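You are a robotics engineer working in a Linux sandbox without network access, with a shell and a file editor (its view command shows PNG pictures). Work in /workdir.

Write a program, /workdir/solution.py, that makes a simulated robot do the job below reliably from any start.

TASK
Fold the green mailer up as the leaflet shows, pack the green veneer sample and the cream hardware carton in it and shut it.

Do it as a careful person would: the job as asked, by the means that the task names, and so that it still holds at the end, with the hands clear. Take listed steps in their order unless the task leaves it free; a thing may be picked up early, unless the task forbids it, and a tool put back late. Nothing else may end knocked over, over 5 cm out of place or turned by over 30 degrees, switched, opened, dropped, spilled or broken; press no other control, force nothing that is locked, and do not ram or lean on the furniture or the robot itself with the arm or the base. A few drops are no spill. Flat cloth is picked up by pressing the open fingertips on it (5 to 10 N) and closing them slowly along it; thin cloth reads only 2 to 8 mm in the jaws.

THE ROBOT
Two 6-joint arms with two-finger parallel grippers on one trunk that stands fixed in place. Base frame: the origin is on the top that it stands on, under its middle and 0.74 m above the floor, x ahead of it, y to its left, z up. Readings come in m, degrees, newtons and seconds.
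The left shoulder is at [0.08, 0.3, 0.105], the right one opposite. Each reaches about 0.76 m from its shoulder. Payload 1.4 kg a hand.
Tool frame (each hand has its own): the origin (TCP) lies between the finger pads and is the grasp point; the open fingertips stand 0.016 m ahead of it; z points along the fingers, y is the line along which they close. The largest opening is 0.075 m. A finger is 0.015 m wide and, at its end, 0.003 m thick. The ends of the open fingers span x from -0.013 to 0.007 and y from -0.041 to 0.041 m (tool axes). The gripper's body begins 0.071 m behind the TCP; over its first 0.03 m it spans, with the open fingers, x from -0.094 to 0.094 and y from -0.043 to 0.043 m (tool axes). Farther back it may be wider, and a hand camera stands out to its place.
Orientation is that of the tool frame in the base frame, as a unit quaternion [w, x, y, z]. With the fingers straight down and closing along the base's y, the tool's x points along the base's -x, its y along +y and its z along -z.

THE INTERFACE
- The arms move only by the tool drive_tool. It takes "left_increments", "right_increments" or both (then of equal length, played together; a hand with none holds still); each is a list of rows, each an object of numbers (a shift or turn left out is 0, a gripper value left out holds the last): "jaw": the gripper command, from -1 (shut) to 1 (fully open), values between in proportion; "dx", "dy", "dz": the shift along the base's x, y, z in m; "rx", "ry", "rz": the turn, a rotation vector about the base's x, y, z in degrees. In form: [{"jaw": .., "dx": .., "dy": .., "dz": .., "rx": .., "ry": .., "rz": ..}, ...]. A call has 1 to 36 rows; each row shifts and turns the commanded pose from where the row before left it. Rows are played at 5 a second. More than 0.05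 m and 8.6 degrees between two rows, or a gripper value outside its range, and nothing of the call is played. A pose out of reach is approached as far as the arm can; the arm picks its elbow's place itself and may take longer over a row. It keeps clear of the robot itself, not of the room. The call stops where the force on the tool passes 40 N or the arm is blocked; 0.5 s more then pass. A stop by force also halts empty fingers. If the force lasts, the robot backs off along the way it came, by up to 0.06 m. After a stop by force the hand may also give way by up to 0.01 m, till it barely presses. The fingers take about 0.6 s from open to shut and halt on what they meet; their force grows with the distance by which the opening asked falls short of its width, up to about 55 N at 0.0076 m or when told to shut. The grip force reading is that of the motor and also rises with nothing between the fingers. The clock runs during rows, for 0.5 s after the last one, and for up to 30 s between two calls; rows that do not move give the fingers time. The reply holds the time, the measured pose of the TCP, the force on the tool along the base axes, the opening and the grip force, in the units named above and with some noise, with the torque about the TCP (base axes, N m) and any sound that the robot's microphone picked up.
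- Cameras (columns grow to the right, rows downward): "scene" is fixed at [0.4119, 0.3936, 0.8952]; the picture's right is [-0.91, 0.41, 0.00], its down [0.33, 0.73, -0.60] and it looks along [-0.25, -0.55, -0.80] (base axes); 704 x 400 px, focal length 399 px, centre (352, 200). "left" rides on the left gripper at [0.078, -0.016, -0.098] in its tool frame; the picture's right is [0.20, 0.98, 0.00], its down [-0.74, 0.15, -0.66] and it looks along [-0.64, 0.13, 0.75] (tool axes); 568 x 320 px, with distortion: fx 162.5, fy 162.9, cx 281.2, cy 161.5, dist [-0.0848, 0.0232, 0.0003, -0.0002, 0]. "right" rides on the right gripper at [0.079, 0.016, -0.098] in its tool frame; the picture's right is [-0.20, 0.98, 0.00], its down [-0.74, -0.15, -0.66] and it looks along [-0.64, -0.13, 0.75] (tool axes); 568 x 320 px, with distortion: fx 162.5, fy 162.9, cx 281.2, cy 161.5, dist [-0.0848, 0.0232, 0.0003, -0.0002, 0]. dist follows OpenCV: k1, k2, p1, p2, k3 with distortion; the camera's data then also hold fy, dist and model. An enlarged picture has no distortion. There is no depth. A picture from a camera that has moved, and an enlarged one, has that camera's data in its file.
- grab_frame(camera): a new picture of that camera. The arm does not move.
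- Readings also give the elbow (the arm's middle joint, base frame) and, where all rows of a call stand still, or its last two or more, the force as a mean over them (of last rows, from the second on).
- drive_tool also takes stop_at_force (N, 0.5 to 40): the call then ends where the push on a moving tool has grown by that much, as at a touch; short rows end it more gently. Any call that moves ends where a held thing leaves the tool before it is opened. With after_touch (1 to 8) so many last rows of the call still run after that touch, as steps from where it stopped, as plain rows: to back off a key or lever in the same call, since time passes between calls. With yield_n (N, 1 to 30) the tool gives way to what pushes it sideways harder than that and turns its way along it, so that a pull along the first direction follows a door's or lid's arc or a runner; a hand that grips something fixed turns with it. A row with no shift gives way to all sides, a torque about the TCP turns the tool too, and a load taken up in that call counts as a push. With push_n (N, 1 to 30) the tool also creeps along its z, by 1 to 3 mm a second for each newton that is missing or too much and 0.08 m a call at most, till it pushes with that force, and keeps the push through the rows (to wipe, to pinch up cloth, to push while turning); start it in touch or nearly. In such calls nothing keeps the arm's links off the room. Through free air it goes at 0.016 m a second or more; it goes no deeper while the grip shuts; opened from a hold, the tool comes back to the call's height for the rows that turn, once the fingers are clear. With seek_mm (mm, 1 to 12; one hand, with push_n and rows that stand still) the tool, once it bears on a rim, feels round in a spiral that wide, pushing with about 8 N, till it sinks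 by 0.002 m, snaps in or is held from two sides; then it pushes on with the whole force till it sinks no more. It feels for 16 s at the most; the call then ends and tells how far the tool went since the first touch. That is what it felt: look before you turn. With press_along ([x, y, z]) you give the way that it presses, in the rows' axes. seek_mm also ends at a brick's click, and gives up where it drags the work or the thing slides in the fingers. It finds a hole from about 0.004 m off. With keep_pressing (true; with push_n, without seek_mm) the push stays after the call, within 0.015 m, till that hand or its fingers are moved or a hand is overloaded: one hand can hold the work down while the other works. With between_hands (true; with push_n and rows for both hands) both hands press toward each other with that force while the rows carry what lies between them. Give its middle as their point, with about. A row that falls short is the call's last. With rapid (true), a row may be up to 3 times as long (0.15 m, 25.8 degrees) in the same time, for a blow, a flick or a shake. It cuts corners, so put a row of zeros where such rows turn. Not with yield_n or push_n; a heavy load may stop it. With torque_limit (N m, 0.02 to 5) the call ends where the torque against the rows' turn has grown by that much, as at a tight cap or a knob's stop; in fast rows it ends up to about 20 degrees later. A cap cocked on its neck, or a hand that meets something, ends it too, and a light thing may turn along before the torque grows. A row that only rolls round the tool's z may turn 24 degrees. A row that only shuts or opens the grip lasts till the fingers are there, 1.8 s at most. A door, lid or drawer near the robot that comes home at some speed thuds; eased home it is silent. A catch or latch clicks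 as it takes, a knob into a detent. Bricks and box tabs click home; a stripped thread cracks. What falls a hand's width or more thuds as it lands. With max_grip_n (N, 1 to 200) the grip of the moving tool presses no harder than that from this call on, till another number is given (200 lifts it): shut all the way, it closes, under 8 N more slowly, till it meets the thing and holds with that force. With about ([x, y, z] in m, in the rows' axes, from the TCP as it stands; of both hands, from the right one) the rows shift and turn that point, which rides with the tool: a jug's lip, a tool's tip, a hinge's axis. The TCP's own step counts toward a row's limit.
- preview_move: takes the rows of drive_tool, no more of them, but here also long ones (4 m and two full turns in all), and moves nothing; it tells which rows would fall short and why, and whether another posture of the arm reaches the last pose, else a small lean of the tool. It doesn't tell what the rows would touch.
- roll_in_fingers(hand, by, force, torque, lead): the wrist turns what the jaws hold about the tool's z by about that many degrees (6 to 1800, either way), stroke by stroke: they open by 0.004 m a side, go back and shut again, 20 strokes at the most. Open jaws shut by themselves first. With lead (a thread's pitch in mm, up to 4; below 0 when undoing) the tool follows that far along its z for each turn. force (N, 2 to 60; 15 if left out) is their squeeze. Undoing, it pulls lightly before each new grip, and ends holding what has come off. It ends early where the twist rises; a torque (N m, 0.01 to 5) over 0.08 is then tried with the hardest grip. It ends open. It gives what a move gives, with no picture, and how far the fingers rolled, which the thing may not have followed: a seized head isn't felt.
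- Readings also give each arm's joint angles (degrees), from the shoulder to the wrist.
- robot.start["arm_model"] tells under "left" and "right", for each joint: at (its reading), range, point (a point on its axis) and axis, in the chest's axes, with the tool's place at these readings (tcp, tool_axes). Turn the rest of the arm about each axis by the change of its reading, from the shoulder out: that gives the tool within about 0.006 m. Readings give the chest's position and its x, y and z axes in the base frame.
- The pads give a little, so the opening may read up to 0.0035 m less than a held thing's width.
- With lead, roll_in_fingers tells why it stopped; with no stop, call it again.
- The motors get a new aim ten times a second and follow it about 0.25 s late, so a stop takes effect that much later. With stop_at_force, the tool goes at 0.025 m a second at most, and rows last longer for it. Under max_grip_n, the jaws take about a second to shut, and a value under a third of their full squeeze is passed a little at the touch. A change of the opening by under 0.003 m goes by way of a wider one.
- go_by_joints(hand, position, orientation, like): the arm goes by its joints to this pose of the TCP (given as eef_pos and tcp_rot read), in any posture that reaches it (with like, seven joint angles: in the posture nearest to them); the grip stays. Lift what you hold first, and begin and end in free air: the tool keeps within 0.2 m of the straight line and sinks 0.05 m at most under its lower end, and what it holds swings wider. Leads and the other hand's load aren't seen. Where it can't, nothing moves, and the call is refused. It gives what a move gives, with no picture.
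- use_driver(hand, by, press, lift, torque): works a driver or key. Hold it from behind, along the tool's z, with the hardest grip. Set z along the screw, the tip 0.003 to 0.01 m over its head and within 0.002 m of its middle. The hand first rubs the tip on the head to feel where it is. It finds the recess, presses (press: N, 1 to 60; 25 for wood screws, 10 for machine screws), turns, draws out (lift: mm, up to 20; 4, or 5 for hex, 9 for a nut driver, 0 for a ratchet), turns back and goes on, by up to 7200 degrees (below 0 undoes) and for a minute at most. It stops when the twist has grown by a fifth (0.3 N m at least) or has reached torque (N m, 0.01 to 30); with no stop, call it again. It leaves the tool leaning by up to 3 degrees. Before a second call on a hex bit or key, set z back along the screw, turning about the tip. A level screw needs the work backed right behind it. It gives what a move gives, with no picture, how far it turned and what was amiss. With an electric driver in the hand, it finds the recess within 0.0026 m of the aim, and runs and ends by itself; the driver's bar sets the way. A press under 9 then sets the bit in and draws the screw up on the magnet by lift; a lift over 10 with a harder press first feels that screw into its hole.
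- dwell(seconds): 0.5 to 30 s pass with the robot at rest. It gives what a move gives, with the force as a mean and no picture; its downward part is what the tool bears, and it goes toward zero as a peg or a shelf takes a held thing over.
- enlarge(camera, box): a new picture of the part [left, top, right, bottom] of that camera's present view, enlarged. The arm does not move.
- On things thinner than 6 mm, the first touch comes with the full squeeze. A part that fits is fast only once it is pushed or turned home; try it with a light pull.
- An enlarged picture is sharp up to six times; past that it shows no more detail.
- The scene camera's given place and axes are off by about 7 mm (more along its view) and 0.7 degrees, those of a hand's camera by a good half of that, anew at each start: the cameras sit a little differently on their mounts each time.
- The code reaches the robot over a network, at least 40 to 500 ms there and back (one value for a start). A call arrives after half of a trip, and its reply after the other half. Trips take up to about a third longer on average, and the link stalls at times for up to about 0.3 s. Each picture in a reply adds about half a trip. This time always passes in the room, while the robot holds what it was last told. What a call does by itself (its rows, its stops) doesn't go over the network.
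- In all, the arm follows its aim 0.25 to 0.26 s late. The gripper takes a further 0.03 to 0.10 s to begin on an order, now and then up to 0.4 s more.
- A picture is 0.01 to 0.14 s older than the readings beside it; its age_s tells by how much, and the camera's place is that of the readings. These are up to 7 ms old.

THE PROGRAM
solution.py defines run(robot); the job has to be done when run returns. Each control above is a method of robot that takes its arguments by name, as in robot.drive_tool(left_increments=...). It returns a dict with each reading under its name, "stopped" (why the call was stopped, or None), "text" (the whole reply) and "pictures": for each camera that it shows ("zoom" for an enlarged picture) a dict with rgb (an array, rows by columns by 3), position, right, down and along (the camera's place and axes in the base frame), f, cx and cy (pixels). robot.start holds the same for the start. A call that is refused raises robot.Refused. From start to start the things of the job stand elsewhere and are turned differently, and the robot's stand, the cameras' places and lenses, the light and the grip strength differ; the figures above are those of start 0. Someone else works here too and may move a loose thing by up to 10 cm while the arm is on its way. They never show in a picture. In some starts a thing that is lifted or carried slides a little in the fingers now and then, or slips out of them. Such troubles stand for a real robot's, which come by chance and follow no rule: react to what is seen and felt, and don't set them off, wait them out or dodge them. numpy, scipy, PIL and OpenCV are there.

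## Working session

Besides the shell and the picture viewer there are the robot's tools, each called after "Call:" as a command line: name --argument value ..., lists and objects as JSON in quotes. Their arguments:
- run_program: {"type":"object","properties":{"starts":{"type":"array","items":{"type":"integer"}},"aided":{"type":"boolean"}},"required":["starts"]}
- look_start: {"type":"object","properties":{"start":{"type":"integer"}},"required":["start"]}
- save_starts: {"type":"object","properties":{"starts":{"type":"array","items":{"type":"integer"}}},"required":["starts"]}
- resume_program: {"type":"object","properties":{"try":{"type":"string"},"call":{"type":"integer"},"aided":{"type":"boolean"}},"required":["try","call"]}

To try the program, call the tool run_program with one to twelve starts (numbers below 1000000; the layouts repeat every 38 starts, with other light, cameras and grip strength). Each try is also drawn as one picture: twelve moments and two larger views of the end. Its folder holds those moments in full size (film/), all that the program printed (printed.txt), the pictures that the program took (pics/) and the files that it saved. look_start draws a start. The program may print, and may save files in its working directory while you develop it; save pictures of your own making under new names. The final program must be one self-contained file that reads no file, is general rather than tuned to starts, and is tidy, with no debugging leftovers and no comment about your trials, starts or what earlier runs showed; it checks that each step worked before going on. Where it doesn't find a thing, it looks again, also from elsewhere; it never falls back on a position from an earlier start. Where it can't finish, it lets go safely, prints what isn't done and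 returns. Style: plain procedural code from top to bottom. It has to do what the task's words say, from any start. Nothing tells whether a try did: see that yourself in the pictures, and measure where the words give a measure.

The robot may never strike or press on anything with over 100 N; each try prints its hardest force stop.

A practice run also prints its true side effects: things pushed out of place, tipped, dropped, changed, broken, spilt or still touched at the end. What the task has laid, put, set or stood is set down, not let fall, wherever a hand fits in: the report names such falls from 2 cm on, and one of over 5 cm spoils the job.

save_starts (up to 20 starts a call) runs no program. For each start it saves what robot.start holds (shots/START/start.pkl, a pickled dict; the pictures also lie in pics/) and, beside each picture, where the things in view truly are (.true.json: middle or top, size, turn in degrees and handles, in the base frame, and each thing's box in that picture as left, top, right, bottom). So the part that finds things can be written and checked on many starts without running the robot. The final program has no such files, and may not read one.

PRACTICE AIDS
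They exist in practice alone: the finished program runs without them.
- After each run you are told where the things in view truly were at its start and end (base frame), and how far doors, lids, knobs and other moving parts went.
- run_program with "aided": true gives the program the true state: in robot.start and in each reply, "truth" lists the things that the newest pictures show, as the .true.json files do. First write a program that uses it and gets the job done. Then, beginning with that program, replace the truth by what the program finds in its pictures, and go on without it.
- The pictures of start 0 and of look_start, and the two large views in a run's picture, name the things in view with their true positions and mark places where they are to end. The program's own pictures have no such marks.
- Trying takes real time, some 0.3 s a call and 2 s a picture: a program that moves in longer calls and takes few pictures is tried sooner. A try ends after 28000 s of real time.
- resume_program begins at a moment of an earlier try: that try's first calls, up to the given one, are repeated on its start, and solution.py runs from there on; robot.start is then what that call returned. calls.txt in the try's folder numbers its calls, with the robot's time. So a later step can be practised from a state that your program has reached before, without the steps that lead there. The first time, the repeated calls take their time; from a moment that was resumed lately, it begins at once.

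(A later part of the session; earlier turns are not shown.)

```bash
cd /workdir && ./lt 72 2;  ./lt 72 2 175-250 | grep -o "\([fb]e[-+]\|o[-+]\|B\)=[0-9]*" | tr '\n' ' '; ./lt 72 2 251-600
```

```text
2: #179foeaf+ #188foeab+ #194foeaf- #211foeab- #222raflo- #236raflo+ #256rofiwao+ E#279 THE BACK EAR IS NOT IN THE JAWS #287rofiwao+ E#325 THE TABS HAVE NOT CLICKED HOME END#326 t762 real923 F
B=54 fe+=63 be+=55 B=51 fe-=63 B=56 be-=57 B=52 o-=3 o-=20 B=49 o-=49 o-=44 fe-=65 .251 ra636 r[5 3 -4]F[0 1 0]w0 tilt35; .252 ra637 r[4 5 -4]F[1 0 0]w0 F=55 o+=20 t+=10 i+=10; .253 ra638 r[-2 0 1]F[-1 0 0]w0 o+=48 t+=1 i+=1; l#256 r 0.81 M32,11,-72 e0,1,0 ~be-71; >#256 roll_first_wall outer+; plan r10(32,5,-72) -1 125; .258 br499 l[0 4 2]F[-1 0 0]w2 F=67 o+=42; l#261 r 0.83 M32,5,-72 e1,0,0 ~be-71; .262 re472 l[-1 0 -4]F[0 -1 -1]w40 F=63; l#266 l 0.84 M32,5,-72 e-1,1,0 ~be-71; .268 ta482 l[2 0 1]F[1 0 0]w2 F=68 o-=41; .269 ro654 l[1 -3 -1]F[1 0 5]w2; .271 ro655 r[-2 2 3]F[2 3 1]w74 o+=88 fe+=89 be+=88; .272 ro656 l[0 -3 -1]F[1 -1 12]w2 F=84 o-=36 fe-=77; .273 ro657 r[-1 -3 0]F[1 1 3]w65 t+=24 i+=25 be+=93; .274 re472 l[0 -3 -2]F[0 0 0]w40; l#277 l 0.84 M32,5,-72 e1,-3,0 ~be-71; .279 ro665 l[-3 3 6]F[0 1 1]w0 i+=33 fe+=92 o-=32 be-=44; TROUBLE#279 the back ear is not in the jaws roll_first_wall; state; .283 le518 l[1 -1 -4]F[0 0 -1]w20 t+=22 i+=27 fe-=74; .284 le518 r[3 -4 -7]F[0 -1 -1]w75 o+=47 t+=11 i+=15 fe+=64 o-=36 fe-=63; l#287 l 0.70 M31,10,-80 e0,-2,-1 be+=57 ~F63 ~t+35 ~fe+90 ~be+95 ~be-71; >#287 roll_first_wall outer+; plan r10(32,5,-78) -1 125; .290 ta482 r[2 1 -1]F[0 1 0]w2 F=67 o+=44; .291 br499 r[-2 1 -2]F[-1 1 0]w2; l#294 l 0.70 M31,5,-79 e1,-1,0 ~fe+83 ~be+83; .295 re472 r[2 -4 -4]F[-1 0 0]w40 F=63; l#299 l 0.74 M31,5,-79 e0,-2,0 ~fe+83 ~be+83; .301 ta482 l[0 0 0]F[0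 -1 0]w2 F=68 o+=41; .302 ro654 l[0 -4 -2]F[-2 0 10]w2; .304 ro655 r[-2 -1 1]F[1 2 0]w75 o+=78 fe+=84 be+=81; .305 ro656 l[-1 -3 -2]F[1 -1 10]w2 F=84 fe+=88 fe-=76; .306 ro657 r[-1 -7 -4]F[1 0 3]w65 o+=90 t+=22 i+=32 fe+=90 be+=93; .307 re472 l[-1 1 -5]F[0 0 0]w40 F=78 fe-=69; l#310 l 0.86 M31,5,-79 e0,0,0 ~t+35 ~i+15; .312 ro665 l[0 -2 0]F[0 0 2]w2 be-=54; .313 ro668 l[1 -5 -4]F[-2 1 13]w2 t+=28 be+=89 be-=85; .315 lo694 r[4 -14 4]F[-2 -2 5]w8 t+=58 i+=122 o-=26 fe-=63; .316 lo700 r[15 -21 -29]F[-1 2 12]w10 F=81 t+=61 i+=118 o-=23 be-=81; .317 lo700 r[13 -16 -22]F[-3 1 17]w9 t+=64 i+=116; .318 lo700 r[11 -17 -20]F[-1 0 20]w9; .319 lo700 r[12 -20 -28]F[-1 1 16]w9; .320 lo701 r[1 -2 -6]F[-1 2 1]w30 i+=70 w+=23; ! 322 stopped in row 12 (right hand): the held thing left the tool; .325 lo704 r[2 0 -4]F[0 -2 -1]w30 F=76 B=90 o+=62 t+=35 i+=77 fe+=81 o-=18; TROUBLE#325 the tabs have not clicked home roll_first_wall>lock_wall; state; END#326 t762 real923 F76 B90 L0 T1 o+62 t+35 i+77 fe+81 be+88 w+23 o-18 t-1 i-1 fe-61 be-80 w-0; cpu38 dwell 1:1 grab_ 22:31 drive 103:682 enlar 21:26 go_by 4:9
```

```bash
cd /workdir && wc src/* && cat src/8_steps*
```

```text
  186  1143  7552 src/1_arm.py
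  129   834  6386 src/2_box.py
  205  1118  9135 src/3_move.py
  230  1548 11043 src/4_see.py
  145  1109  8673 src/4b_find.py
  231  2232 13924 src/5_folds.py
  129   953  7342 src/6_plan.py
  196  1266 10605 src/7_look.py
  286  1364 12435 src/8_steps.py
  132   772  6509 src/8b_items.py
  101   421  3890 src/9_run.py
 1970 12760 97494 total
# ---------------------------------------------------------------- holding and sliding the mailer

def held(wall, **options):
    """The holding hand's waypoint, for the pose at which it has the mailer."""
    return at_pose([front_hold(STATE['hold'], wall, **options)], STATE['held at'])[0]


def hold_wall(wall, **options):
    move(STATE['hold'][0], [held(wall, **options)], rest=1)
    STATE['box']['front'] = wall


def release(kept_upright=False):
    """Let go of the front wall; it springs back unless something keeps it upright."""
    if STATE['hold']:
        wall = 84 if kept_upright else easy_wall() if STATE['locked'] else min(68, STATE['box']['front'])
        hold = STATE['hold']
        STATE.update(hold=None, grips={})
        STATE['box']['front'] = wall if wall > 80 else min(60, wall)
        away, astride, shut = at_pose(hold_path(hold, wall)[:3], STATE['held at'])
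        move(hold[0], [shut, astride, astride, away])


def take_hold(hold):
    if hold != STATE['hold']:
        if STATE['hold']:
            release()
            rest(OTHER[hold[0]])
            look('front', hand=hold[0])
        rest(OTHER[hold[0]])
        visit(hold[0], on_box(hold_path(hold, easy_wall())), rest=1, max_grip_n=200)
        if not 0.001 < opening(hold[0]) < 0.005:
            raise Trouble('the front wall is not in the jaws')
        STATE.update({'hold': hold, 'held at': box_pose(), 'grips': {hold[0]: 0.0008}})
        STATE['box']['front'] = easy_wall()


def bring(goal, last_hold=None):
    """Slide the mailer to the goal by its front wall, changing the hold where an arm runs out of room."""
    for _ in range(9):
        if (abs(wrapped(goal - box_pose())) < [0.008, 0.008, 3]).all():
            return
        hold, count, poses = next_stroke(goal, last_hold)
        wall = easy_wall()
        take_hold(hold)
        rest(OTHER[hold[0]])
        offset = STATE['held at'] - box_pose()
        move(hold[0], [held(wall)] + [at_pose([front_hold(hold, wall)], pose + offset)[0] for pose in poses[1:count]], rest=1)
        STATE.update({'held at': poses[count - 1] + offset, 'box': dict(lying_at(poses[count - 1], STATE['box']), front=wall)})
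        look()
    raise Trouble('the mailer does not come to where it is needed')


def arrange(jobs, helps, **angles):
    """Lay the mailer where one of the jobs can be done, and give that job and the hold for it."""
    job, hold, goal = best_place(jobs, helps, **angles)[:3]
    bring(goal, hold)
    return (*job, hold)


def side_of(name):
    return 1 if name[-1] == '+' else -1


def expect(side, **angles):
    """Note the angles that the panels on that side should now have."""
    STATE['box'].update({name.replace('_', ' ') + ('+' if side > 0 else '-'): angle for name, angle in angles.items()})


def jobs_for(ways, sides=(1, -1)):
    """The ways for the + side as jobs on the given sides, each for the hand that faces that side while the lid is away."""
    return [(hand, -SIDE[hand], mirrored(ways, -SIDE[hand])) for hand in SIDE if -SIDE[hand] in sides]


def drag(spot, start, goal):
    """Press a finger on the spot of a flat thing and slide that from the start to the goal."""
    poses = np.linspace(start, goal, 6)
    options = [(hand, step(spot, leaning(*lean, turn), 0, force=-5 * Z, pace=0.02))
               for lean in ((0, 0), (25, 0), (-25, 0), (0, 25), (0, -25)) for hand in SIDE for turn in range(0, 360, 30)]
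    rooms = [room_at(hand, [press, backed_off(press, 0.04)], poses, 15 * press['R'][2, 2] ** 8).min() for hand, press in options]
    if max(rooms) <= 0:
        raise Trouble('no hand can slide it')
    hand, press = options[np.argmax(rooms)]
    first, last = at_pose([press], start) + at_pose([press], goal)
    pull = press['force'] + 4.5 * unit(last['p'] - first['p'])
    rest(OTHER[hand])
    STATE['worker'] = hand
    visit(hand, [backed_off(first, 0.04), backed_off(first, 0.008), dict(first, pace=0.004), dict(first, force=pull), dict(last, force=pull),
                 last, backed_off(last, 0), backed_off(last, 0.04)])


# ---------------------------------------------------------------- the folds

def raise_front_wall(name):
    wall = STATE['box'][name]
    path = pinch_path(wall, 0.03) if wall < 35 else overfold_path(wall, 0.03)
    options = [(hand, mirrored(path, side)) for hand in SIDE for side in (1, -1)]
    shifts = lattice(*[np.arange(-12, 13) * 0.02 if wall < 5 else [0]] * 2, [0])
    poses = box_pose() + shifts
    clear = np.minimum(np.where(shifts.any(1), mailer_room(poses), 10), hold_room(poses).max(1) - 3)
    rooms = np.array([room_at(hand, ways, poses, np.minimum(clear, 10)) for hand, ways in options])
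    k, i = np.unravel_index(np.where(rooms > 0, rooms - 4 * shifts.any(1) - 10 * np.linalg.norm(shifts, axis=1), -99).argmax(), rooms.shape)
    hand, ways = options[k]
    if rooms[k, i] <= 0:
        raise Trouble('no hand reaches the front wall')
    if shifts[i].any():
        drag([0, 0.045, CARD], box_pose(), poses[i])
        return STATE['box'].update(zip(POSE, poses[i]))
    if hand != STATE['worker']:
        STATE['worker'] = hand
        rest(OTHER[hand])
        look(hand=hand)
    ways = on_box(ways)
    if wall < 35:
        visit(hand, ways, max_grip_n=22)
    else:
        visit(hand, ways[:5], max_grip_n=22)
        move(hand, ways[5:], max_grip_n=200)
    STATE['box'][name] = wall + 20 if wall < 35 else 65


def raise_back_wall(name):
    """One hand lifts the blank so that the other can take a wing; then it presses the bottom down while the other folds."""
    top, (hand, side, ways), hold, goal = back_wall_place()
    bring(goal, hold)
    take_hold(hold)
    beside, astride, shut, low = on_box(ways[:4])
    travel(hand, beside)
    for lift in (0.12, 0.145, 0.095, 0.17):
        move(hold[0], [held(52, lift=lift)], rest=3)
        move(hand, [astride, shut], rest=2, max_grip_n=200)
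        if opening(hand) > 0.001:
            break
        move(hand, [astride, beside])
    else:
        return hold_wall(68)
    move_hands({hand: [low], hold[0]: [held(68)]})
    STATE['box'].update({'front': 68, name: 18})
    expect(side, wing=22)
    release()
    press = on_box(press_path(hold, top > 100))
    visit(hold[0], press)
    move(hand, on_box(ways[4:]))
    move(hold[0], press[2::-1])
    STATE['box'][name] = 0.8 * top - 41
    STATE['worker'] = hand


def overfold_back_wall(name):
    hand, _, ways, hold = arrange(jobs_for(back_push_path(STATE['box'][name])), lambda hold, side: press_path(hold, True), back=114)
    release()
    press = on_box(press_path(hold, True))
    travel(hand, on_box(ways)[0])
    visit(hold[0], press)
    move(hand, on_box(ways[1:]))
    move(hold[0], press[2::-1])
    STATE['box'][name] = 52


def back_wall_place():
    """How far the back wall can be folded by its wing, and the job, the hold and the mailer's pose for that."""
    for top in (116, 97, 90, 84):
        with suppress(Trouble):
            return top, *best_place(jobs_for(wing_catch() + back_path(top)),
                                    lambda hold, side: [front_hold(hold, 52, 0.13)] + press_path(hold, top > 100))[:3]
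    raise Trouble('there is no place where the back wall can be raised')


def fold_ear(name):
    hand, _, ways, hold = arrange(jobs_for(ear_path(name.split()[0]), [side_of(name)]), lambda hold, side: [front_hold(hold, 90, press=12)])
    take_hold(hold)
    hold_wall(90, press=12)
    visit(hand, on_box(ways))
    STATE['box'][name] = 60


def raise_flap(name):
    """One hand lifts the blank so that the other gets under the side flap."""
    hand, _, ways, hold = arrange(jobs_for(flap_path(), [side_of(name)]),
                                  lambda hold, side: [front_hold(hold, 70, 0.075), front_hold(hold, 54, press=8)])
    take_hold(hold)
    ways = on_box(ways)
    visit(hand, ways[:2])
    hold_wall(70, lift=0.075)
    move(hand, ways[2:3])
    move_hands({hand: ways[3:4] * 3, hold[0]: [held(60, lift=0.025), held(54), held(54, press=8)]})
    move(hand, ways[4:])
    STATE['box'].update({'front': 55, name: 52})


def roll_first_wall(name):
    """While the rolling hand keeps the front wall upright, the other changes over to a back ear and rights the back wall."""
    def ear_ways(side):
        wall, ear = STATE['box']['back'], STATE['box']['back ear-' if side > 0 else 'back ear+'] + 3
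        astride, loose = ear_hold(wall, ear, 0.03), ear_hold(86, 85, 0.016)
        return mirrored([backed_off(astride, 0.06), astride] + [ear_hold(wall, ear)] * 3 + [
            ear_hold(wall + 3, 85, press=8), ear_hold(89, 85, press=10), loose, loose, backed_off(loose, 0.06)], -side)
    path = roll_path(True)
    hand, side, _, hold = arrange(jobs_for(path + latch_path() + seat_path(), [side_of(name)]),
                                  lambda hold, side: hold_path(hold, 86)[:3:2] + ear_ways(side))
    ways = mirrored(path, side)
    take_hold(hold)
    hold_wall(68, press=8)
    visit(hand, on_box(ways[:6]), max_grip_n=200)
    hold_wall(84.5, press=10)
    move(hand, on_box(ways[6:8]))
    if lag(hand) > 0.015:
        raise Trouble('the side flap does not bend')
    release(kept_upright=True)
    expect(side, outer=90, top=35, inner=15, front_ear=90, back_ear=95)
    expect(-side, outer=32, front_ear=74)
    look(hand=hold[0])
    ear = on_box(ear_ways(side))
    visit(hold[0], ear[:5], rest=1, max_grip_n=200)
    if opening(hold[0]) < 0.001:
        raise Trouble('the back ear is not in the jaws')
    move(hold[0], ear[5:7], rest=1)
    if lag(hold[0]) > 0.014:
        raise Trouble('the back wall does not come upright')
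    STATE['box']['back'] = 88
    expect(-side, back_ear=82)
    lock_wall(name, hand, on_box(ways[8:]))
    move(hold[0], ear[7:])
    STATE['box'].update(front=83, back=83)
    expect(-side, back_ear=74)


def roll_second_wall(name):
    path = roll_path(False)
    hand, side, _, hold = arrange(jobs_for(path + latch_path() + seat_path(), [side_of(name)]), lambda hold, side: [front_hold(hold, 88, press=10)])
    take_hold(hold)
    hold_wall(82, press=10)
    ways = on_box(mirrored(path, side))
    visit(hand, ways[:5], max_grip_n=200)
    hold_wall(88, press=10)
    lock_wall(name, hand, ways[5:])
    visit(hand, on_box(mirrored(seat_path(), side)), max_grip_n=200)


def lock_wall(name, hand, ways):
    """Roll the inner wall down along the ways and rub it home, harder each time, till its tabs click into their slots."""
    side, STATE['clicks'] = side_of(name), 0
    move(hand, ways, max_grip_n=200)
    if not 0.006 < opening(hand) < 0.014:
        raise Trouble('the side wall has not rolled over')
    *rub, loose, away = on_box(mirrored(latch_path(), side))
    for force in (13, 17, 21, 17):
        if not STATE['clicks']:
            move(hand, rub, max_grip_n=force)
    move(hand, [loose, away])
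    expect(side, outer=90, top=82, inner=98, front_ear=90, back_ear=90)
    if not STATE['clicks']:
        visit(hand, on_box(mirrored(seat_path(), side)), max_grip_n=200)
    if not STATE['clicks']:
        raise Trouble('the tabs have not clicked home')
    STATE['locked'].append(name)


def fold_wing(name):
    hand, _, ways, hold = arrange(jobs_for(wing_path(), [side_of(name)]), lambda hold, side: [front_hold(hold, 88, press=10)])
    take_hold(hold)
    hold_wall(88, press=10)
    visit(hand, on_box(ways[:-2]), max_grip_n=200)
    STATE['box'][name] = 91 if 0.004 < opening(hand) < 0.01 else 60
    move(hand, on_box(ways[-2:]))


def shut_lid(name):
    """One hand lays the lid over, creases the tuck flap and tucks it in, while the other backs the mailer."""
    def backing(hold, side):
        return mirrored([backed_off(backer(), 0.06, unit(Y + 3 * Z)), backer()], -side)
    path = [way for way in crease_path() + tuck_path(52, 66) + shut_path() for _ in range(3)]
    hand, side, _, hold = arrange(jobs_for(lid_path() + path[::3]), backing, lid=88)
    release()
    look(hand=hand)
    rest(hold[0])
    visit(hand, on_box(mirrored(lid_path(), side)))
    STATE['box'][name] = 88
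    look(hand=hold[0])
    visit(hold[0], on_box(backing(hold, side)))
    move(hand, [backed_off(STATE['way'][hand], 0.01, Z)] + on_box(mirrored([backed_off(crease_path()[0], 0.015, Z)], side)))
    move_hands({hand: on_box(mirrored(path, side)), hold[0]: on_box(mirrored([backer(way['force'][1]) for way in path], -side))})
    move(hold[0], on_box(backing(hold, side)[:1]))
    STATE['box']['tuck'] = 90
```

```bash
cd /workdir && cat src/5_folds* && cat src/2_box*
```

```text
# ---------------------------------------------------------------- the hands' paths, in the mailer's axes

def tipped(angle):
    """The axes of a tool whose jaws close along v, its fingers tipped by the angle toward the front wall's edge."""
    return tool_axes(-Y * sin(angle) - Z * cos(angle), X)


def pinch_path(wall, u):
    """One finger presses beside the front wall's hinge, the other nips its edge, and the hand tips over and back."""
    reach = 0.0608 * cos(wall)
    outer, wide = -np.sign(tipped(0)[1, 1]), min(OPEN, reach + 0.014)
    beside = np.array([u, -0.0615 - reach, 0])
    heel = beside + wide * Y + CARD * Z
    ways = [step(beside + 0.06 * Z, tipped(-6), wide, outer),
            step(beside + 0.008 * Z, tipped(-6), wide, outer, pace=0.02),
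            step(beside, tipped(-6), wide, outer, -4 * Z, pace=0.004),
            step((beside + heel) / 2, tipped(-3.5), wide, 0, -16 * Z)]
    for share in (0.25, 0.5, 0.75, 1, 1):
        width = wide - share * 0.005
        way = step(heel - Y * width / 2 * (1 - 0.6 * share) - 0.001 * Z, tipped(share - 3.5), width, -0.6 * share * outer, -18 * Z)
        ways.append(dict(way, width=wide - 0.016 * share))
    for angle, press in [(a, 18) for a in np.r_[0, np.linspace(4, 55, 8)]] + [(55, 6), (12, 5)]:
        way = step(heel + 0.003 * sin(angle) * Z, tipped(angle), wide - 0.005 - 0.003 * sin(angle), -outer, -press * Z, 0.016)
        ways.append(dict(way, width=wide - 0.022))
    return ways + [step(heel + 0.004 * Z, tipped(5), OPEN, -outer), step(heel + 0.07 * Z, tipped(0), OPEN, -outer)]


def overfold_path(wall, u):
    """The closing jaws stand the half raised front wall up, and the hand bends it on past upright."""
    hinge, inner, wide = np.array([u, -0.0565, CARD / 2]), np.sign(tipped(0)[1, 1]), min(OPEN, 0.0608 * cos(wall) + 0.018)
    heel = hinge + [0, 0.004, CARD / 2]
    ways = [step(heel + height * Z, tipped(0), wide, inner) for height in (0.07, 0.008)]
    ways += [step(heel, tipped(0), width, inner, -12 * Z, 0.005) for width in [wide] + [0.003] * 4]
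    ways += [step(hinge - 0.009 * tipped(angle)[:, 2], tipped(angle), 0, 0, -4 * Z, 0.02) for angle in (0, 46, 46)]
    ways += [step(hinge + 0.011 * Z, tipped(-6), width, pace=0.02) for width in (0, 0.04, 0.04, 0.04)]
    return ways + [backed_off(ways[-1], 0.07)]


def grip(u, v, heading, side, width=0):
    """The fingertips either side of the flat card at (u, v), pointing along the heading, the camera to one side."""
    along = rot(Z, heading)[:, 0]
    return step([u, v, CARD / 2], tool_axes(along, side * np.cross(Z, along)), width, pace=0.02)


def on_panel(way, name, **angles):
    return placed([way], *panel_frames(dict(FLAT, **angles))[name])[0]


def front_hold(hold, wall, lift=0, width=0, press=0):
    """The grip on the front wall. A hold is the hand, the side that it comes from and its fingers' heading."""
    _, side, heading = hold
    u = 0.04 if heading < 130 else 0.025
    way = backed_off(on_panel(grip(u, -0.08, heading, -1, width), 'front', front=wall), lift, Z)
    return mirrored([dict(way, force=-press * Z, at=(PANELS['front']['hinge'] + u * X - way['p']) @ way['R'])], side)[0]


def hold_path(hold, wall):
    astride = front_hold(hold, wall, width=0.04)
    return [backed_off(astride, 0.075), astride] + [front_hold(hold, wall)] * 3


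def press_path(hold, far_forward):
    """Shut fingers come down on the bottom, from over the front wall; far forward, they leave room for the back wall to lean in."""
    u, v, heading, lean, force = (0.06, -0.023, 110, 60, 16) if far_forward else (0.03, 0.005, hold[2] - 10, 68, 12)
    R = on_panel(grip(0, 0, heading, 1 if far_forward and hold[2] != 125 else -1), 'front', front=lean)['R']
    press = mirrored([step([u, v, CARD + 0.002], R, 0, 0, -force * Z, 0.01)], hold[1])[0]
    return [dict(backed_off(press, 0.09, Z), pace=0.03), dict(backed_off(press, 0.018, Z), pace=0.02), backed_off(press, 0.002, Z), press, press]


def wing_catch():
    """The open jaws come in from the side and take the + wing of the lifted blank, then sink with it."""
    catch = backed_off(on_panel(grip(0.105, 0.16, 197, 1, OPEN), 'wing+', **{'wing+': 28}), 0.038, Z)
    return [backed_off(catch, 0.065, X), catch, dict(catch, width=0),
            on_panel(grip(0.105, 0.17, 197, 1), 'wing+', back=18, **{'wing+': 25})]


def back_path(top):
    """With the + wing loose between the jaws, the hand raises the back wall to the top angle and lets it come back half way."""
    R = grip(0, 0, 197, 1)['R']
    stages = (20, 25, 0), (45, 20, 1.5), (0.76 * top, 14, 2.5), (top, 8, 3.5), (top, 8, 3.5), (0.75 * top, 8, 0), (0.48 * top, 8, 0)
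    ways = [on_panel(step([0.1, 0.173, 0], R, 0.03, -np.sign(R[2, 1]), push * Z, 0.02), 'wing+', back=wall, **{'wing+': wing})
            for wall, wing, push in stages]
    return ways + [backed_off(ways[-1], 0.055)]


def back_push_path(wall):
    """Shut fingers go under the tuck flap's + edge and push the half raised back wall past upright."""
    ways = [step([0.055, 0.0565 + 0.18 * cos(a), 0.18 * sin(a)], rot(X, 20) @ leaning(45, 0, 180), 0, 0,
                 (a > wall) * np.array([0, -sin(a), cos(a)]), 0.02) for a in np.r_[np.linspace(max(wall - 20, 6), 121, 6), 121, 95, 70, 46]]
    return [backed_off(ways[0], 0.06, X)] + ways + [backed_off(ways[-1], 0.06, X)]


def sweep(tips, first, last, force):
    """Shut fingers go behind a + flap and push it round through the tips (u, v, z, flap's angle), leaning as they go."""
    tips, first, last = np.array(tips, float), np.array(first), np.array(last)
    ways = [step(tip[:3] / 1000, leaning(*first + (last - first) * tip[3] / tips[-1, 3]), 0, 0,
                 force * (tip[3] > 0) * np.array([-sin(tip[3]), -np.sign(tips[0, 1]) * cos(tip[3]), 0]), 0.02) for tip in tips]
    return [backed_off(ways[0], 0.04)] + ways + [ways[-1], backed_off(ways[4], 0), backed_off(ways[3], 0.012, X), backed_off(ways[3], 0.06)]


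def ear_path(wall):
    if wall == 'front':
        return sweep([(128, -79, 38, 0), (131, -65, 38, 0), (131, -47, 38, 30), (121, -30, 38, 60), (103, -21, 38, 90),
                      (87, -20, 38, 120)], (17, 9, 7), (38, -17, -3), 2.3)
    return sweep([(128, 98, 16, 0), (131, 82, 16, 0), (132, 58, 24, 30), (124, 40, 30, 60), (103, 31, 35, 90),
                  (82, 32, 36, 120)], (41, 6, -112), (56, -22, -129), 2.3)


def wing_path():
    """A stroke at the + wing's edge breaks its crease; a second one brings it round, and the jaws nip it flat on the lid."""
    def tip(u, v, z, push=(0, 0, 0), width=0):
        return step(np.array([u, v, z]) / 1000, leaning(50, 22 * (z <= 120), 0), width / 1000, 1, push, 0.02)
    first = [tip(150, 84, 120), tip(128, 78, 110), tip(128, 54, 110)] + [tip(119, 20, 110, (-1.5, -3, 0))] * 2
    second = [tip(155, 35, 120), tip(140, 84, 120), tip(117, 80, 116), tip(114, 35, 116, (-1.3, -2.7, 0)), tip(101, 22, 124, (-2.7, -1.3, 0))]
    nip = [tip(102, 24, 128, -2 * X, 54), tip(80, 26, 130, -3 * X, 52), tip(63, 33, 132, -2 * X, 42)] + [tip(65, 56, 132)] * 3
    return first + second + nip + [tip(65, 40, 132, width=34), tip(130, 40, 132, width=34)]


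def ear_hold(wall, ear, width=0, press=0):
    """The grip on the back wall's + ear."""
    way = on_panel(grip(0.124, 0.09, -147, 1, width), 'back ear+', **{'back': wall, 'back ear+': ear})
    return dict(way, force=-press * Z, at=(PANELS['back']['hinge'] + 0.09 * X - way['p']) @ way['R'])


def under_flap(tip, lean, push=(0, 0, 0)):
    return step(np.array(tip) / 1000, leaning(lean, 0, -175), 0, 0, push, 0.02)


def span(first, second, lean, push=(0, 0, 0), pace=0.015):
    """The fingertips at two points (in mm), the first one pushing, with the hand leant away from its camera."""
    first, second = np.array([first, second]) / 1000
    y = unit(first - second)
    return step(first, rot(y, lean) @ tool_axes(y * y[2] - Z, np.cross(Z, y)), np.linalg.norm(first - second), 1, push, pace)


def flap_path():
    """The fingers go under the + side flap of the lifted blank and push it past upright."""
    return [under_flap(*numbers) for numbers in (
        ((245, -32, 70), 35), ((242, -32, 20), 35), ((202, -32, 20), 37), ((190, -25, 42), 45), ((163, -15, 68), 48, (-0.7, 0, 0.7)),
        ((134, -8, 82), 45, (-1.2, 0, 0.5)), ((107, -8, 72), 45, (-1.5, 0, 0)), ((80, -8, 58), 45, (-2, 0, 0)),
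        ((80, -8, 58), 45, (-2, 0, 0)), ((150, -8, 58), 45), ((205, -8, 90), 45))]


def roll_path(first):
    """One finger rolls the + inner wall over the ears, then the jaws slide down the double wall and squeeze it.

    On the first side, the other finger rights the front wall while the top crease is pressed, and then swings round the corner.
    """
    under = np.array([(224, -15, 40), (200, -15, 37), (188, -15, 54), (165, -15, 68), (134, -11, 82)])
    pushes = [(0, 0, 0), (0, 0, 0), (0, 0, 0.5), (-0.7, 0, 0.7), (-1.2, 0, 0.5)]
    if first:
        ways = [under_flap(tip, 45, push) for tip, push in zip(under, pushes)] + [span(*numbers) for numbers in (
            ((107, -6, 94), (112, -72, 60), 38, (-2, 0, 0)), ((86, -6, 92), (90, -65, 55), 35, (-3, 0, -1)),
            ((81, -6, 84), (86, -62, 52), 33, (-2, 0, -4)),
            ((72, -6, 72), (82, -61, 44), 28, (-1.5, 0, -4.5)), ((71, -6, 59), (84, -61, 37), 22, (-1.5, 0, -4.5)),
            ((72, -2, 60), (84, -60, 39), 32, (-1, 0, -11)), ((72, -2, 58), (83, -54, 39), 33, (0, 1, -16), 0.003),
            ((71, -6, 57), (84, -61, 36), 22, (-1.5, 0, -6)),
            ((71, -12, 58), (100, -68, 36), 16, (-1.5, 0, -4.5)), ((71, -20, 58), (120, -52, 32), -5, (-1.5, 0, -4.5)))]
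    else:
        ways = [span(tip, tip + (1, 0, -1), -15, push) for tip, push in zip(under, pushes)] + [span(*numbers) for numbers in (
            ((107, -14, 94), (140, -14, 66), -20, (-2, 0, 0)), ((86, -14, 92), (122, -14, 65), -20, (-3, 0, -1)),
            ((81, -14, 84), (118, -14, 58), -20, (-2, 0, -4)),
            ((72, -14, 72), (109, -14, 49), -20, (-1.5, 0, -4.5)))]
    return ways + [span(*numbers) for numbers in (
        ((71, -24, 57), (103, -24, 37), -20, (-1, 0, -4.5)), ((69, -24, 45), (101, -24, 32), -20, (0, 0, -4)),
        ((71, -18, 28), (102, -18, 22), -18, (0, 0, -3)), ((72, -12, 14), (102, -12, 11), -15, (0, 0, -3)),
        ((72, -12, 14), (101, -12, 11), -15))] + [
        step([0.095, -0.012, 0.011], leaning(2, -15, -90), 0, pace=0.012)] * 3


def latch_path():
    """The jaws slide up the + double wall, grip its top lightly and rub the inner wall down into its slots."""
    stages = [(-12, 11, 12, 3), (-12, 52, 12, 0)] + [(-12, 52, 0, 0)] * 6 + [(-12, 47, 0, 24)] * 4 + [(-12, 47, 30, 3), (-25, 92, 30, 0)]
    return [step(np.array([95, v, z]) / 1000, leaning(0, -15, -90), width / 1000, 0, press * (0.08 * X - Z), 0.012) for v, z, width, press in stages]


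def seat_path():
    """The jaws right the front wall and slide down it, till a finger's side presses the + double wall home."""
    def astride(wall, height, width, press=0):
        way = on_panel(grip(0.038, -0.055 - height, 145, -1, width), 'front', front=wall)
        return dict(way, force=-press * Z, at=([0.08, -0.05, 0.06] - way['p']) @ way['R'])
    return [backed_off(astride(86, 0.048, 0.03), 0.06), astride(86, 0.048, 0.03)] + [astride(86, 0.046, 0.004)] * 2 + [
        astride(95, 0.046, 0.004), astride(95, 0.044, 0.004, 5)] + [astride(95, 0.037, 0.004, 22)] * 3 + [
        astride(88, 0.042, 0.03), astride(88, 0.05, 0.03), backed_off(astride(88, 0.055, 0.03), 0.04)]


def in_front(v, z, lean, push_v=0, push_z=0, out=35):
    """Shut fingers on the mailer's middle line (mm), leant out to the + side and by lean toward the lid."""
    axes = rot(X, -lean) @ leaning(out + max(0, z - 120) / 5, 0, 0)
    return step(np.array([5, v, z]) / 1000, axes, 0, 0, (0, push_v, push_z), 0.015)


def lid_path():
    """The fingers go behind the straight tuck flap and stroke the lid down, which keeps the mailer from tipping."""
    ways = [in_front(100, 235, 0), in_front(95, 218, 0)] + [
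        in_front(58 - r * sin(a) + 5 * cos(a), 62.5 + r * cos(a) + 5 * sin(a), -a / 6, sin(a) - cos(a), -sin(a) - cos(a))
        for a, r in ((0, 154), (15, 143), (30, 133), (45, 126), (60, 122), (75, 120), (90, 120))]
    return [dict(way, alone=True) for way in ways[:-1]] + ways[-1:]


def backer(push=0):
    return step([0, 0.062, 0.042], leaning(35, 20, 0), 0, 0, -push * Y, 0.015)


def on_tuck(lid, tuck, lever, push, along=0):
    """The fingertips on the tuck flap, that far from its hinge (mm), pushing square to it and along it."""
    a, b = lid + 90, lid + tuck + 90
    v = 56.5 + 109.5 * cos(a) + lever * cos(b) + 4.5 * sin(b)
    z = 62.5 + 109.5 * sin(a) + lever * sin(b) - 4.5 * cos(b)
    return in_front(v, z, -10 - tuck / 7, -push * sin(b) - along * cos(b), push * cos(b) - along * sin(b), 18)


def crease_path():
    """The fingers bend the tuck flap over the front wall, slip round its edge and push that up and in."""
    return [on_tuck(88, 0, 44, 2, 1), on_tuck(88, 20, 44, 4.5, 1.5), on_tuck(88, 45, 45, 4.7)] + [
        in_front(v, z, -6, push, 0, 18) for v, z, push in (
            (-92, 10, 3.3), (-84, 12, 4.7), (-74, 32, 4.7), (-68, 62, 4.2), (-60, 76, 4), (-48, 78, 4), (-40, 78, 4),
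            (-75, 78, 0), (-105, 85, 0))]


def tuck_path(lid, tuck):
    """The fingers push the creased tuck flap in over the front wall and take it down."""
    return [backed_off(on_tuck(lid, tuck, 38, 0), 0.025, unit(Z - Y))] + [on_tuck(*numbers) for numbers in (
        (lid, tuck, 38, 0), (lid + 4, 80, 38, 1.5), (56, 95, 38, 2.5), (55, 106, 38, 3.3), (56, 114, 38, 4), (61, 114, 38, 4), (68, 110, 38, 3.5, -1))]


def shut_path():
    return [in_front(*numbers, out=18) for numbers in ((-72, 72, -25), (-70, 125, -20), (-34, 125, -15), (-38, 95, -15, 0, -4),
                                                       (-42, 64, -15, 0, -8), (-42, 66, -15), (-42, 120, -15))]


# ---------------------------------------------------------------- the mailer and what stands round it

CARD = 0.003
ITEMS = {'veneer sample': np.array([0.12, 0.052, 0.016]), 'hardware carton': np.array([0.095, 0.048, 0.017])}
POST = np.array([[0, 0, z, 0.05 if z < 0.1 else 0.028] for z in np.arange(0.02, 0.9, 0.03)])
FEET = np.vstack([with_radii(foot_of(hand) + lattice([0], [-0.065, 0, 0.065], [-0.09]), [0.05, 0.06, 0.05]) for hand in SIDE])


def make_panels():
    """The flat blank: for each panel its parent, a point on its hinge, the hinge's axis and its outline."""
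    def strip(u, v0, v1):
        return [(-u, v0), (u, v0), (u, v1), (-u, v1)]
    tuck = [(-82, 227), (82, 227), (82, 260.3), (79.2, 270.8), (71.5, 278.5), (61, 281.3),
            (-61, 281.3), (-71.5, 278.5), (-79.2, 270.8), (-82, 260.3)]
    ear = [(95.2, 59.6), (143.5, 59.6), (147, 63.2), (147, 99.6), (122, 113.4), (95.2, 115.2)]
    wing = [(87.3, 120.3), (95.6, 121.4), (102, 124), (111, 130), (121, 140.3), (129.5, 152),
            (138, 166.3), (138, 201.8), (87.3, 220.2)]
    table = [('base', None, (0, 0), (1, 0), strip(98.3, -56.5, 56.5)),
             ('front', 'base', (0, -56.5), (-1, 0), strip(95.2, -117.3, -56.5)),
             ('back', 'base', (0, 56.5), (1, 0), strip(95.2, 56.5, 117.5)),
             ('lid', 'back', (0, 117.5), (1, 0), strip(87.3, 117.5, 227)),
             ('tuck', 'lid', (0, 227), (1, 0), tuck)]
    for s, tag in ((1, '+'), (-1, '-')):
        for name, parent, outline in (
                ('outer', 'base', [(98.3, -57.6), (159.7, -57.6), (159.7, 57.6), (98.3, 57.6)]),
                ('top', 'outer' + tag, [(159.7, -53.6), (166.2, -53.6), (166.2, 53.6), (159.7, 53.6)]),
                ('inner', 'top' + tag, [(166.2, -53.3), (224.8, -50.6), (224.8, 50.6), (166.2, 53.3)]),
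                ('front ear', 'front', [(u, -v) for u, v in ear[::-1]]),
                ('back ear', 'back', ear), ('wing', 'lid', wing)):
            hinge = min(u for u, v in outline)
            table.append((name + tag, parent, (s * hinge, 0), (0, -s), [(s * u, v) for u, v in outline][::s]))
    panels = {}
    for name, parent, hinge, axis, outline in table:
        outline = np.array(outline) / 1000
        normals = unit(np.roll(outline, -1, 0) - outline) @ [[0, -1], [1, 0]]
        panels[name] = dict(parent=parent, hinge=np.array([*hinge, 1.5]) / 1000, axis=np.array([*axis, 0.]),
                            outline=outline, normals=normals, limits=(normals * outline).sum(1))
    return panels


PANELS = make_panels()
NAMES = list(PANELS)
POSE = ('x', 'y', 'yaw')
FLAT = dict({name: 0.0 for name in NAMES[1:]}, x=0.0, y=0.0, yaw=0.0)


def lying_at(pose, box):
    return dict(box, x=pose[0], y=pose[1], yaw=pose[2])


def panel_frames(box):
    """Where each panel is: the turn and shift from the flat blank's axes to the base frame."""
    frames = {'base': (rot(Z, box['yaw']), np.array([box['x'], box['y'], 0]))}
    for name in NAMES[1:]:
        panel = PANELS[name]
        R, t = frames[panel['parent']]
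        turn = rot(panel['axis'], box[name])
        frames[name] = (R @ turn, t + R @ (panel['hinge'] - turn @ panel['hinge']))
    return frames


def beyond_outline(name, points):
    return (points[..., :2] @ PANELS[name]['normals'].T - PANELS[name]['limits']).max(-1)


def card_distance(frames, points, names=NAMES):
    distance = np.inf
    for name in names:
        flat = (points - frames[name][1]) @ frames[name][0]
        distance = np.minimum(distance, np.hypot(np.maximum(beyond_outline(name, flat), 0), flat[..., 2] - CARD / 2))
    return distance - CARD / 2


def ball_gap(balls, others):
    """The least gap between each set of balls and the others."""
    c, o = balls[..., :3], np.swapaxes(others, -1, -2)
    squares = (c * c).sum(-1)[..., None] - 2 * c @ o[..., :3, :] + (o[..., :3, :] ** 2).sum(-2, keepdims=True)
    return (np.sqrt(np.maximum(squares, 0)) - balls[..., 3:] - o[..., 3:, :]).min((-1, -2), initial=1)


def seen_from(name, points):
    """The points along the leaflet's or the table's front edge, behind that edge and above the table."""
    x, y, yaw = STATE[name]
    return np.moveaxis((points - [x, y, 0]) @ rot(Z, yaw), -1, 0)


def leaflet_distance(points):
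    """The distance to the leaflet, to the wall behind it and to what stands beside the table."""
    (a, b, z), (aside, behind, _) = seen_from('leaflet', points), seen_from('table', points)
    beyond = np.array([z * cos(63) - b * sin(63), abs(a) - 0.21, z - 0.265])
    leaflet = np.hypot(np.maximum(beyond[::2].max(0), 0), np.maximum(beyond[1], 0)) + np.minimum(beyond.max(0), 0)
    return np.min([leaflet, 0.79 - behind, 0.77 - abs(aside)], 0)


def on_table(points):
    """How far the points lie within the table's top."""
    aside, behind, _ = seen_from('table', points)
    return np.min([0.54 - abs(aside), behind, 0.68 - behind], 0)


def item_balls():
    """Balls that cover the items that lie on the table."""
    spots = lattice([-0.4, -0.13, 0.13, 0.4], [-0.27, 0.27], [0.2])
    return np.vstack([np.zeros((0, 4))] + [with_radii(put(spots * ITEMS[name], pose), [0.018] * 8) for name, pose in STATE['items'].items()])


def arm_gaps(hand, q, width, box=None, other=None):
    """The gaps between the arm and itself, the post, the things, and if given the mailer's panels and the other arm."""
    balls = arm_balls(hand, q, width)
    c, r = balls[..., :3], balls[..., 3]
    own = np.linalg.norm(c[..., :15, None, :] - c[..., None, 15:20, :], axis=-1)
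    ahead = ((c[..., 11, :] - foot_of(hand)) * rot(Z, -SIDE[hand] * q[..., 0])[..., 0]).sum(-1)
    gaps = [(own - r[..., :15, None] - r[..., None, 15:20]).min((-1, -2)) + 0.01,
            ball_gap(balls[..., :15, :], FEET), ahead - 0.04,
            ball_gap(np.delete(balls, 15, -2), np.vstack([POST, item_balls(), [*foot_of(OTHER[hand]), 0.1]])),
            (c[..., 2] - r)[..., 10:].min(-1), (leaflet_distance(c) - r).min(-1) - 0.008]
    if box is not None:
        frames = panel_frames(box)
        gaps += [np.delete(card_distance(frames, c, [name]) - r, 15, -1).min(-1) for name in NAMES]
        gaps.append((c[..., 2] - r).min(-1) - 0.012)
    if other is not None:
        gaps.append(ball_gap(balls, other) - 0.005)
    return np.stack(gaps, -1)


def arm_room(hand, q, width, box=None, other=None):
    return arm_gaps(hand, q, width, box, other).min(-1)
```

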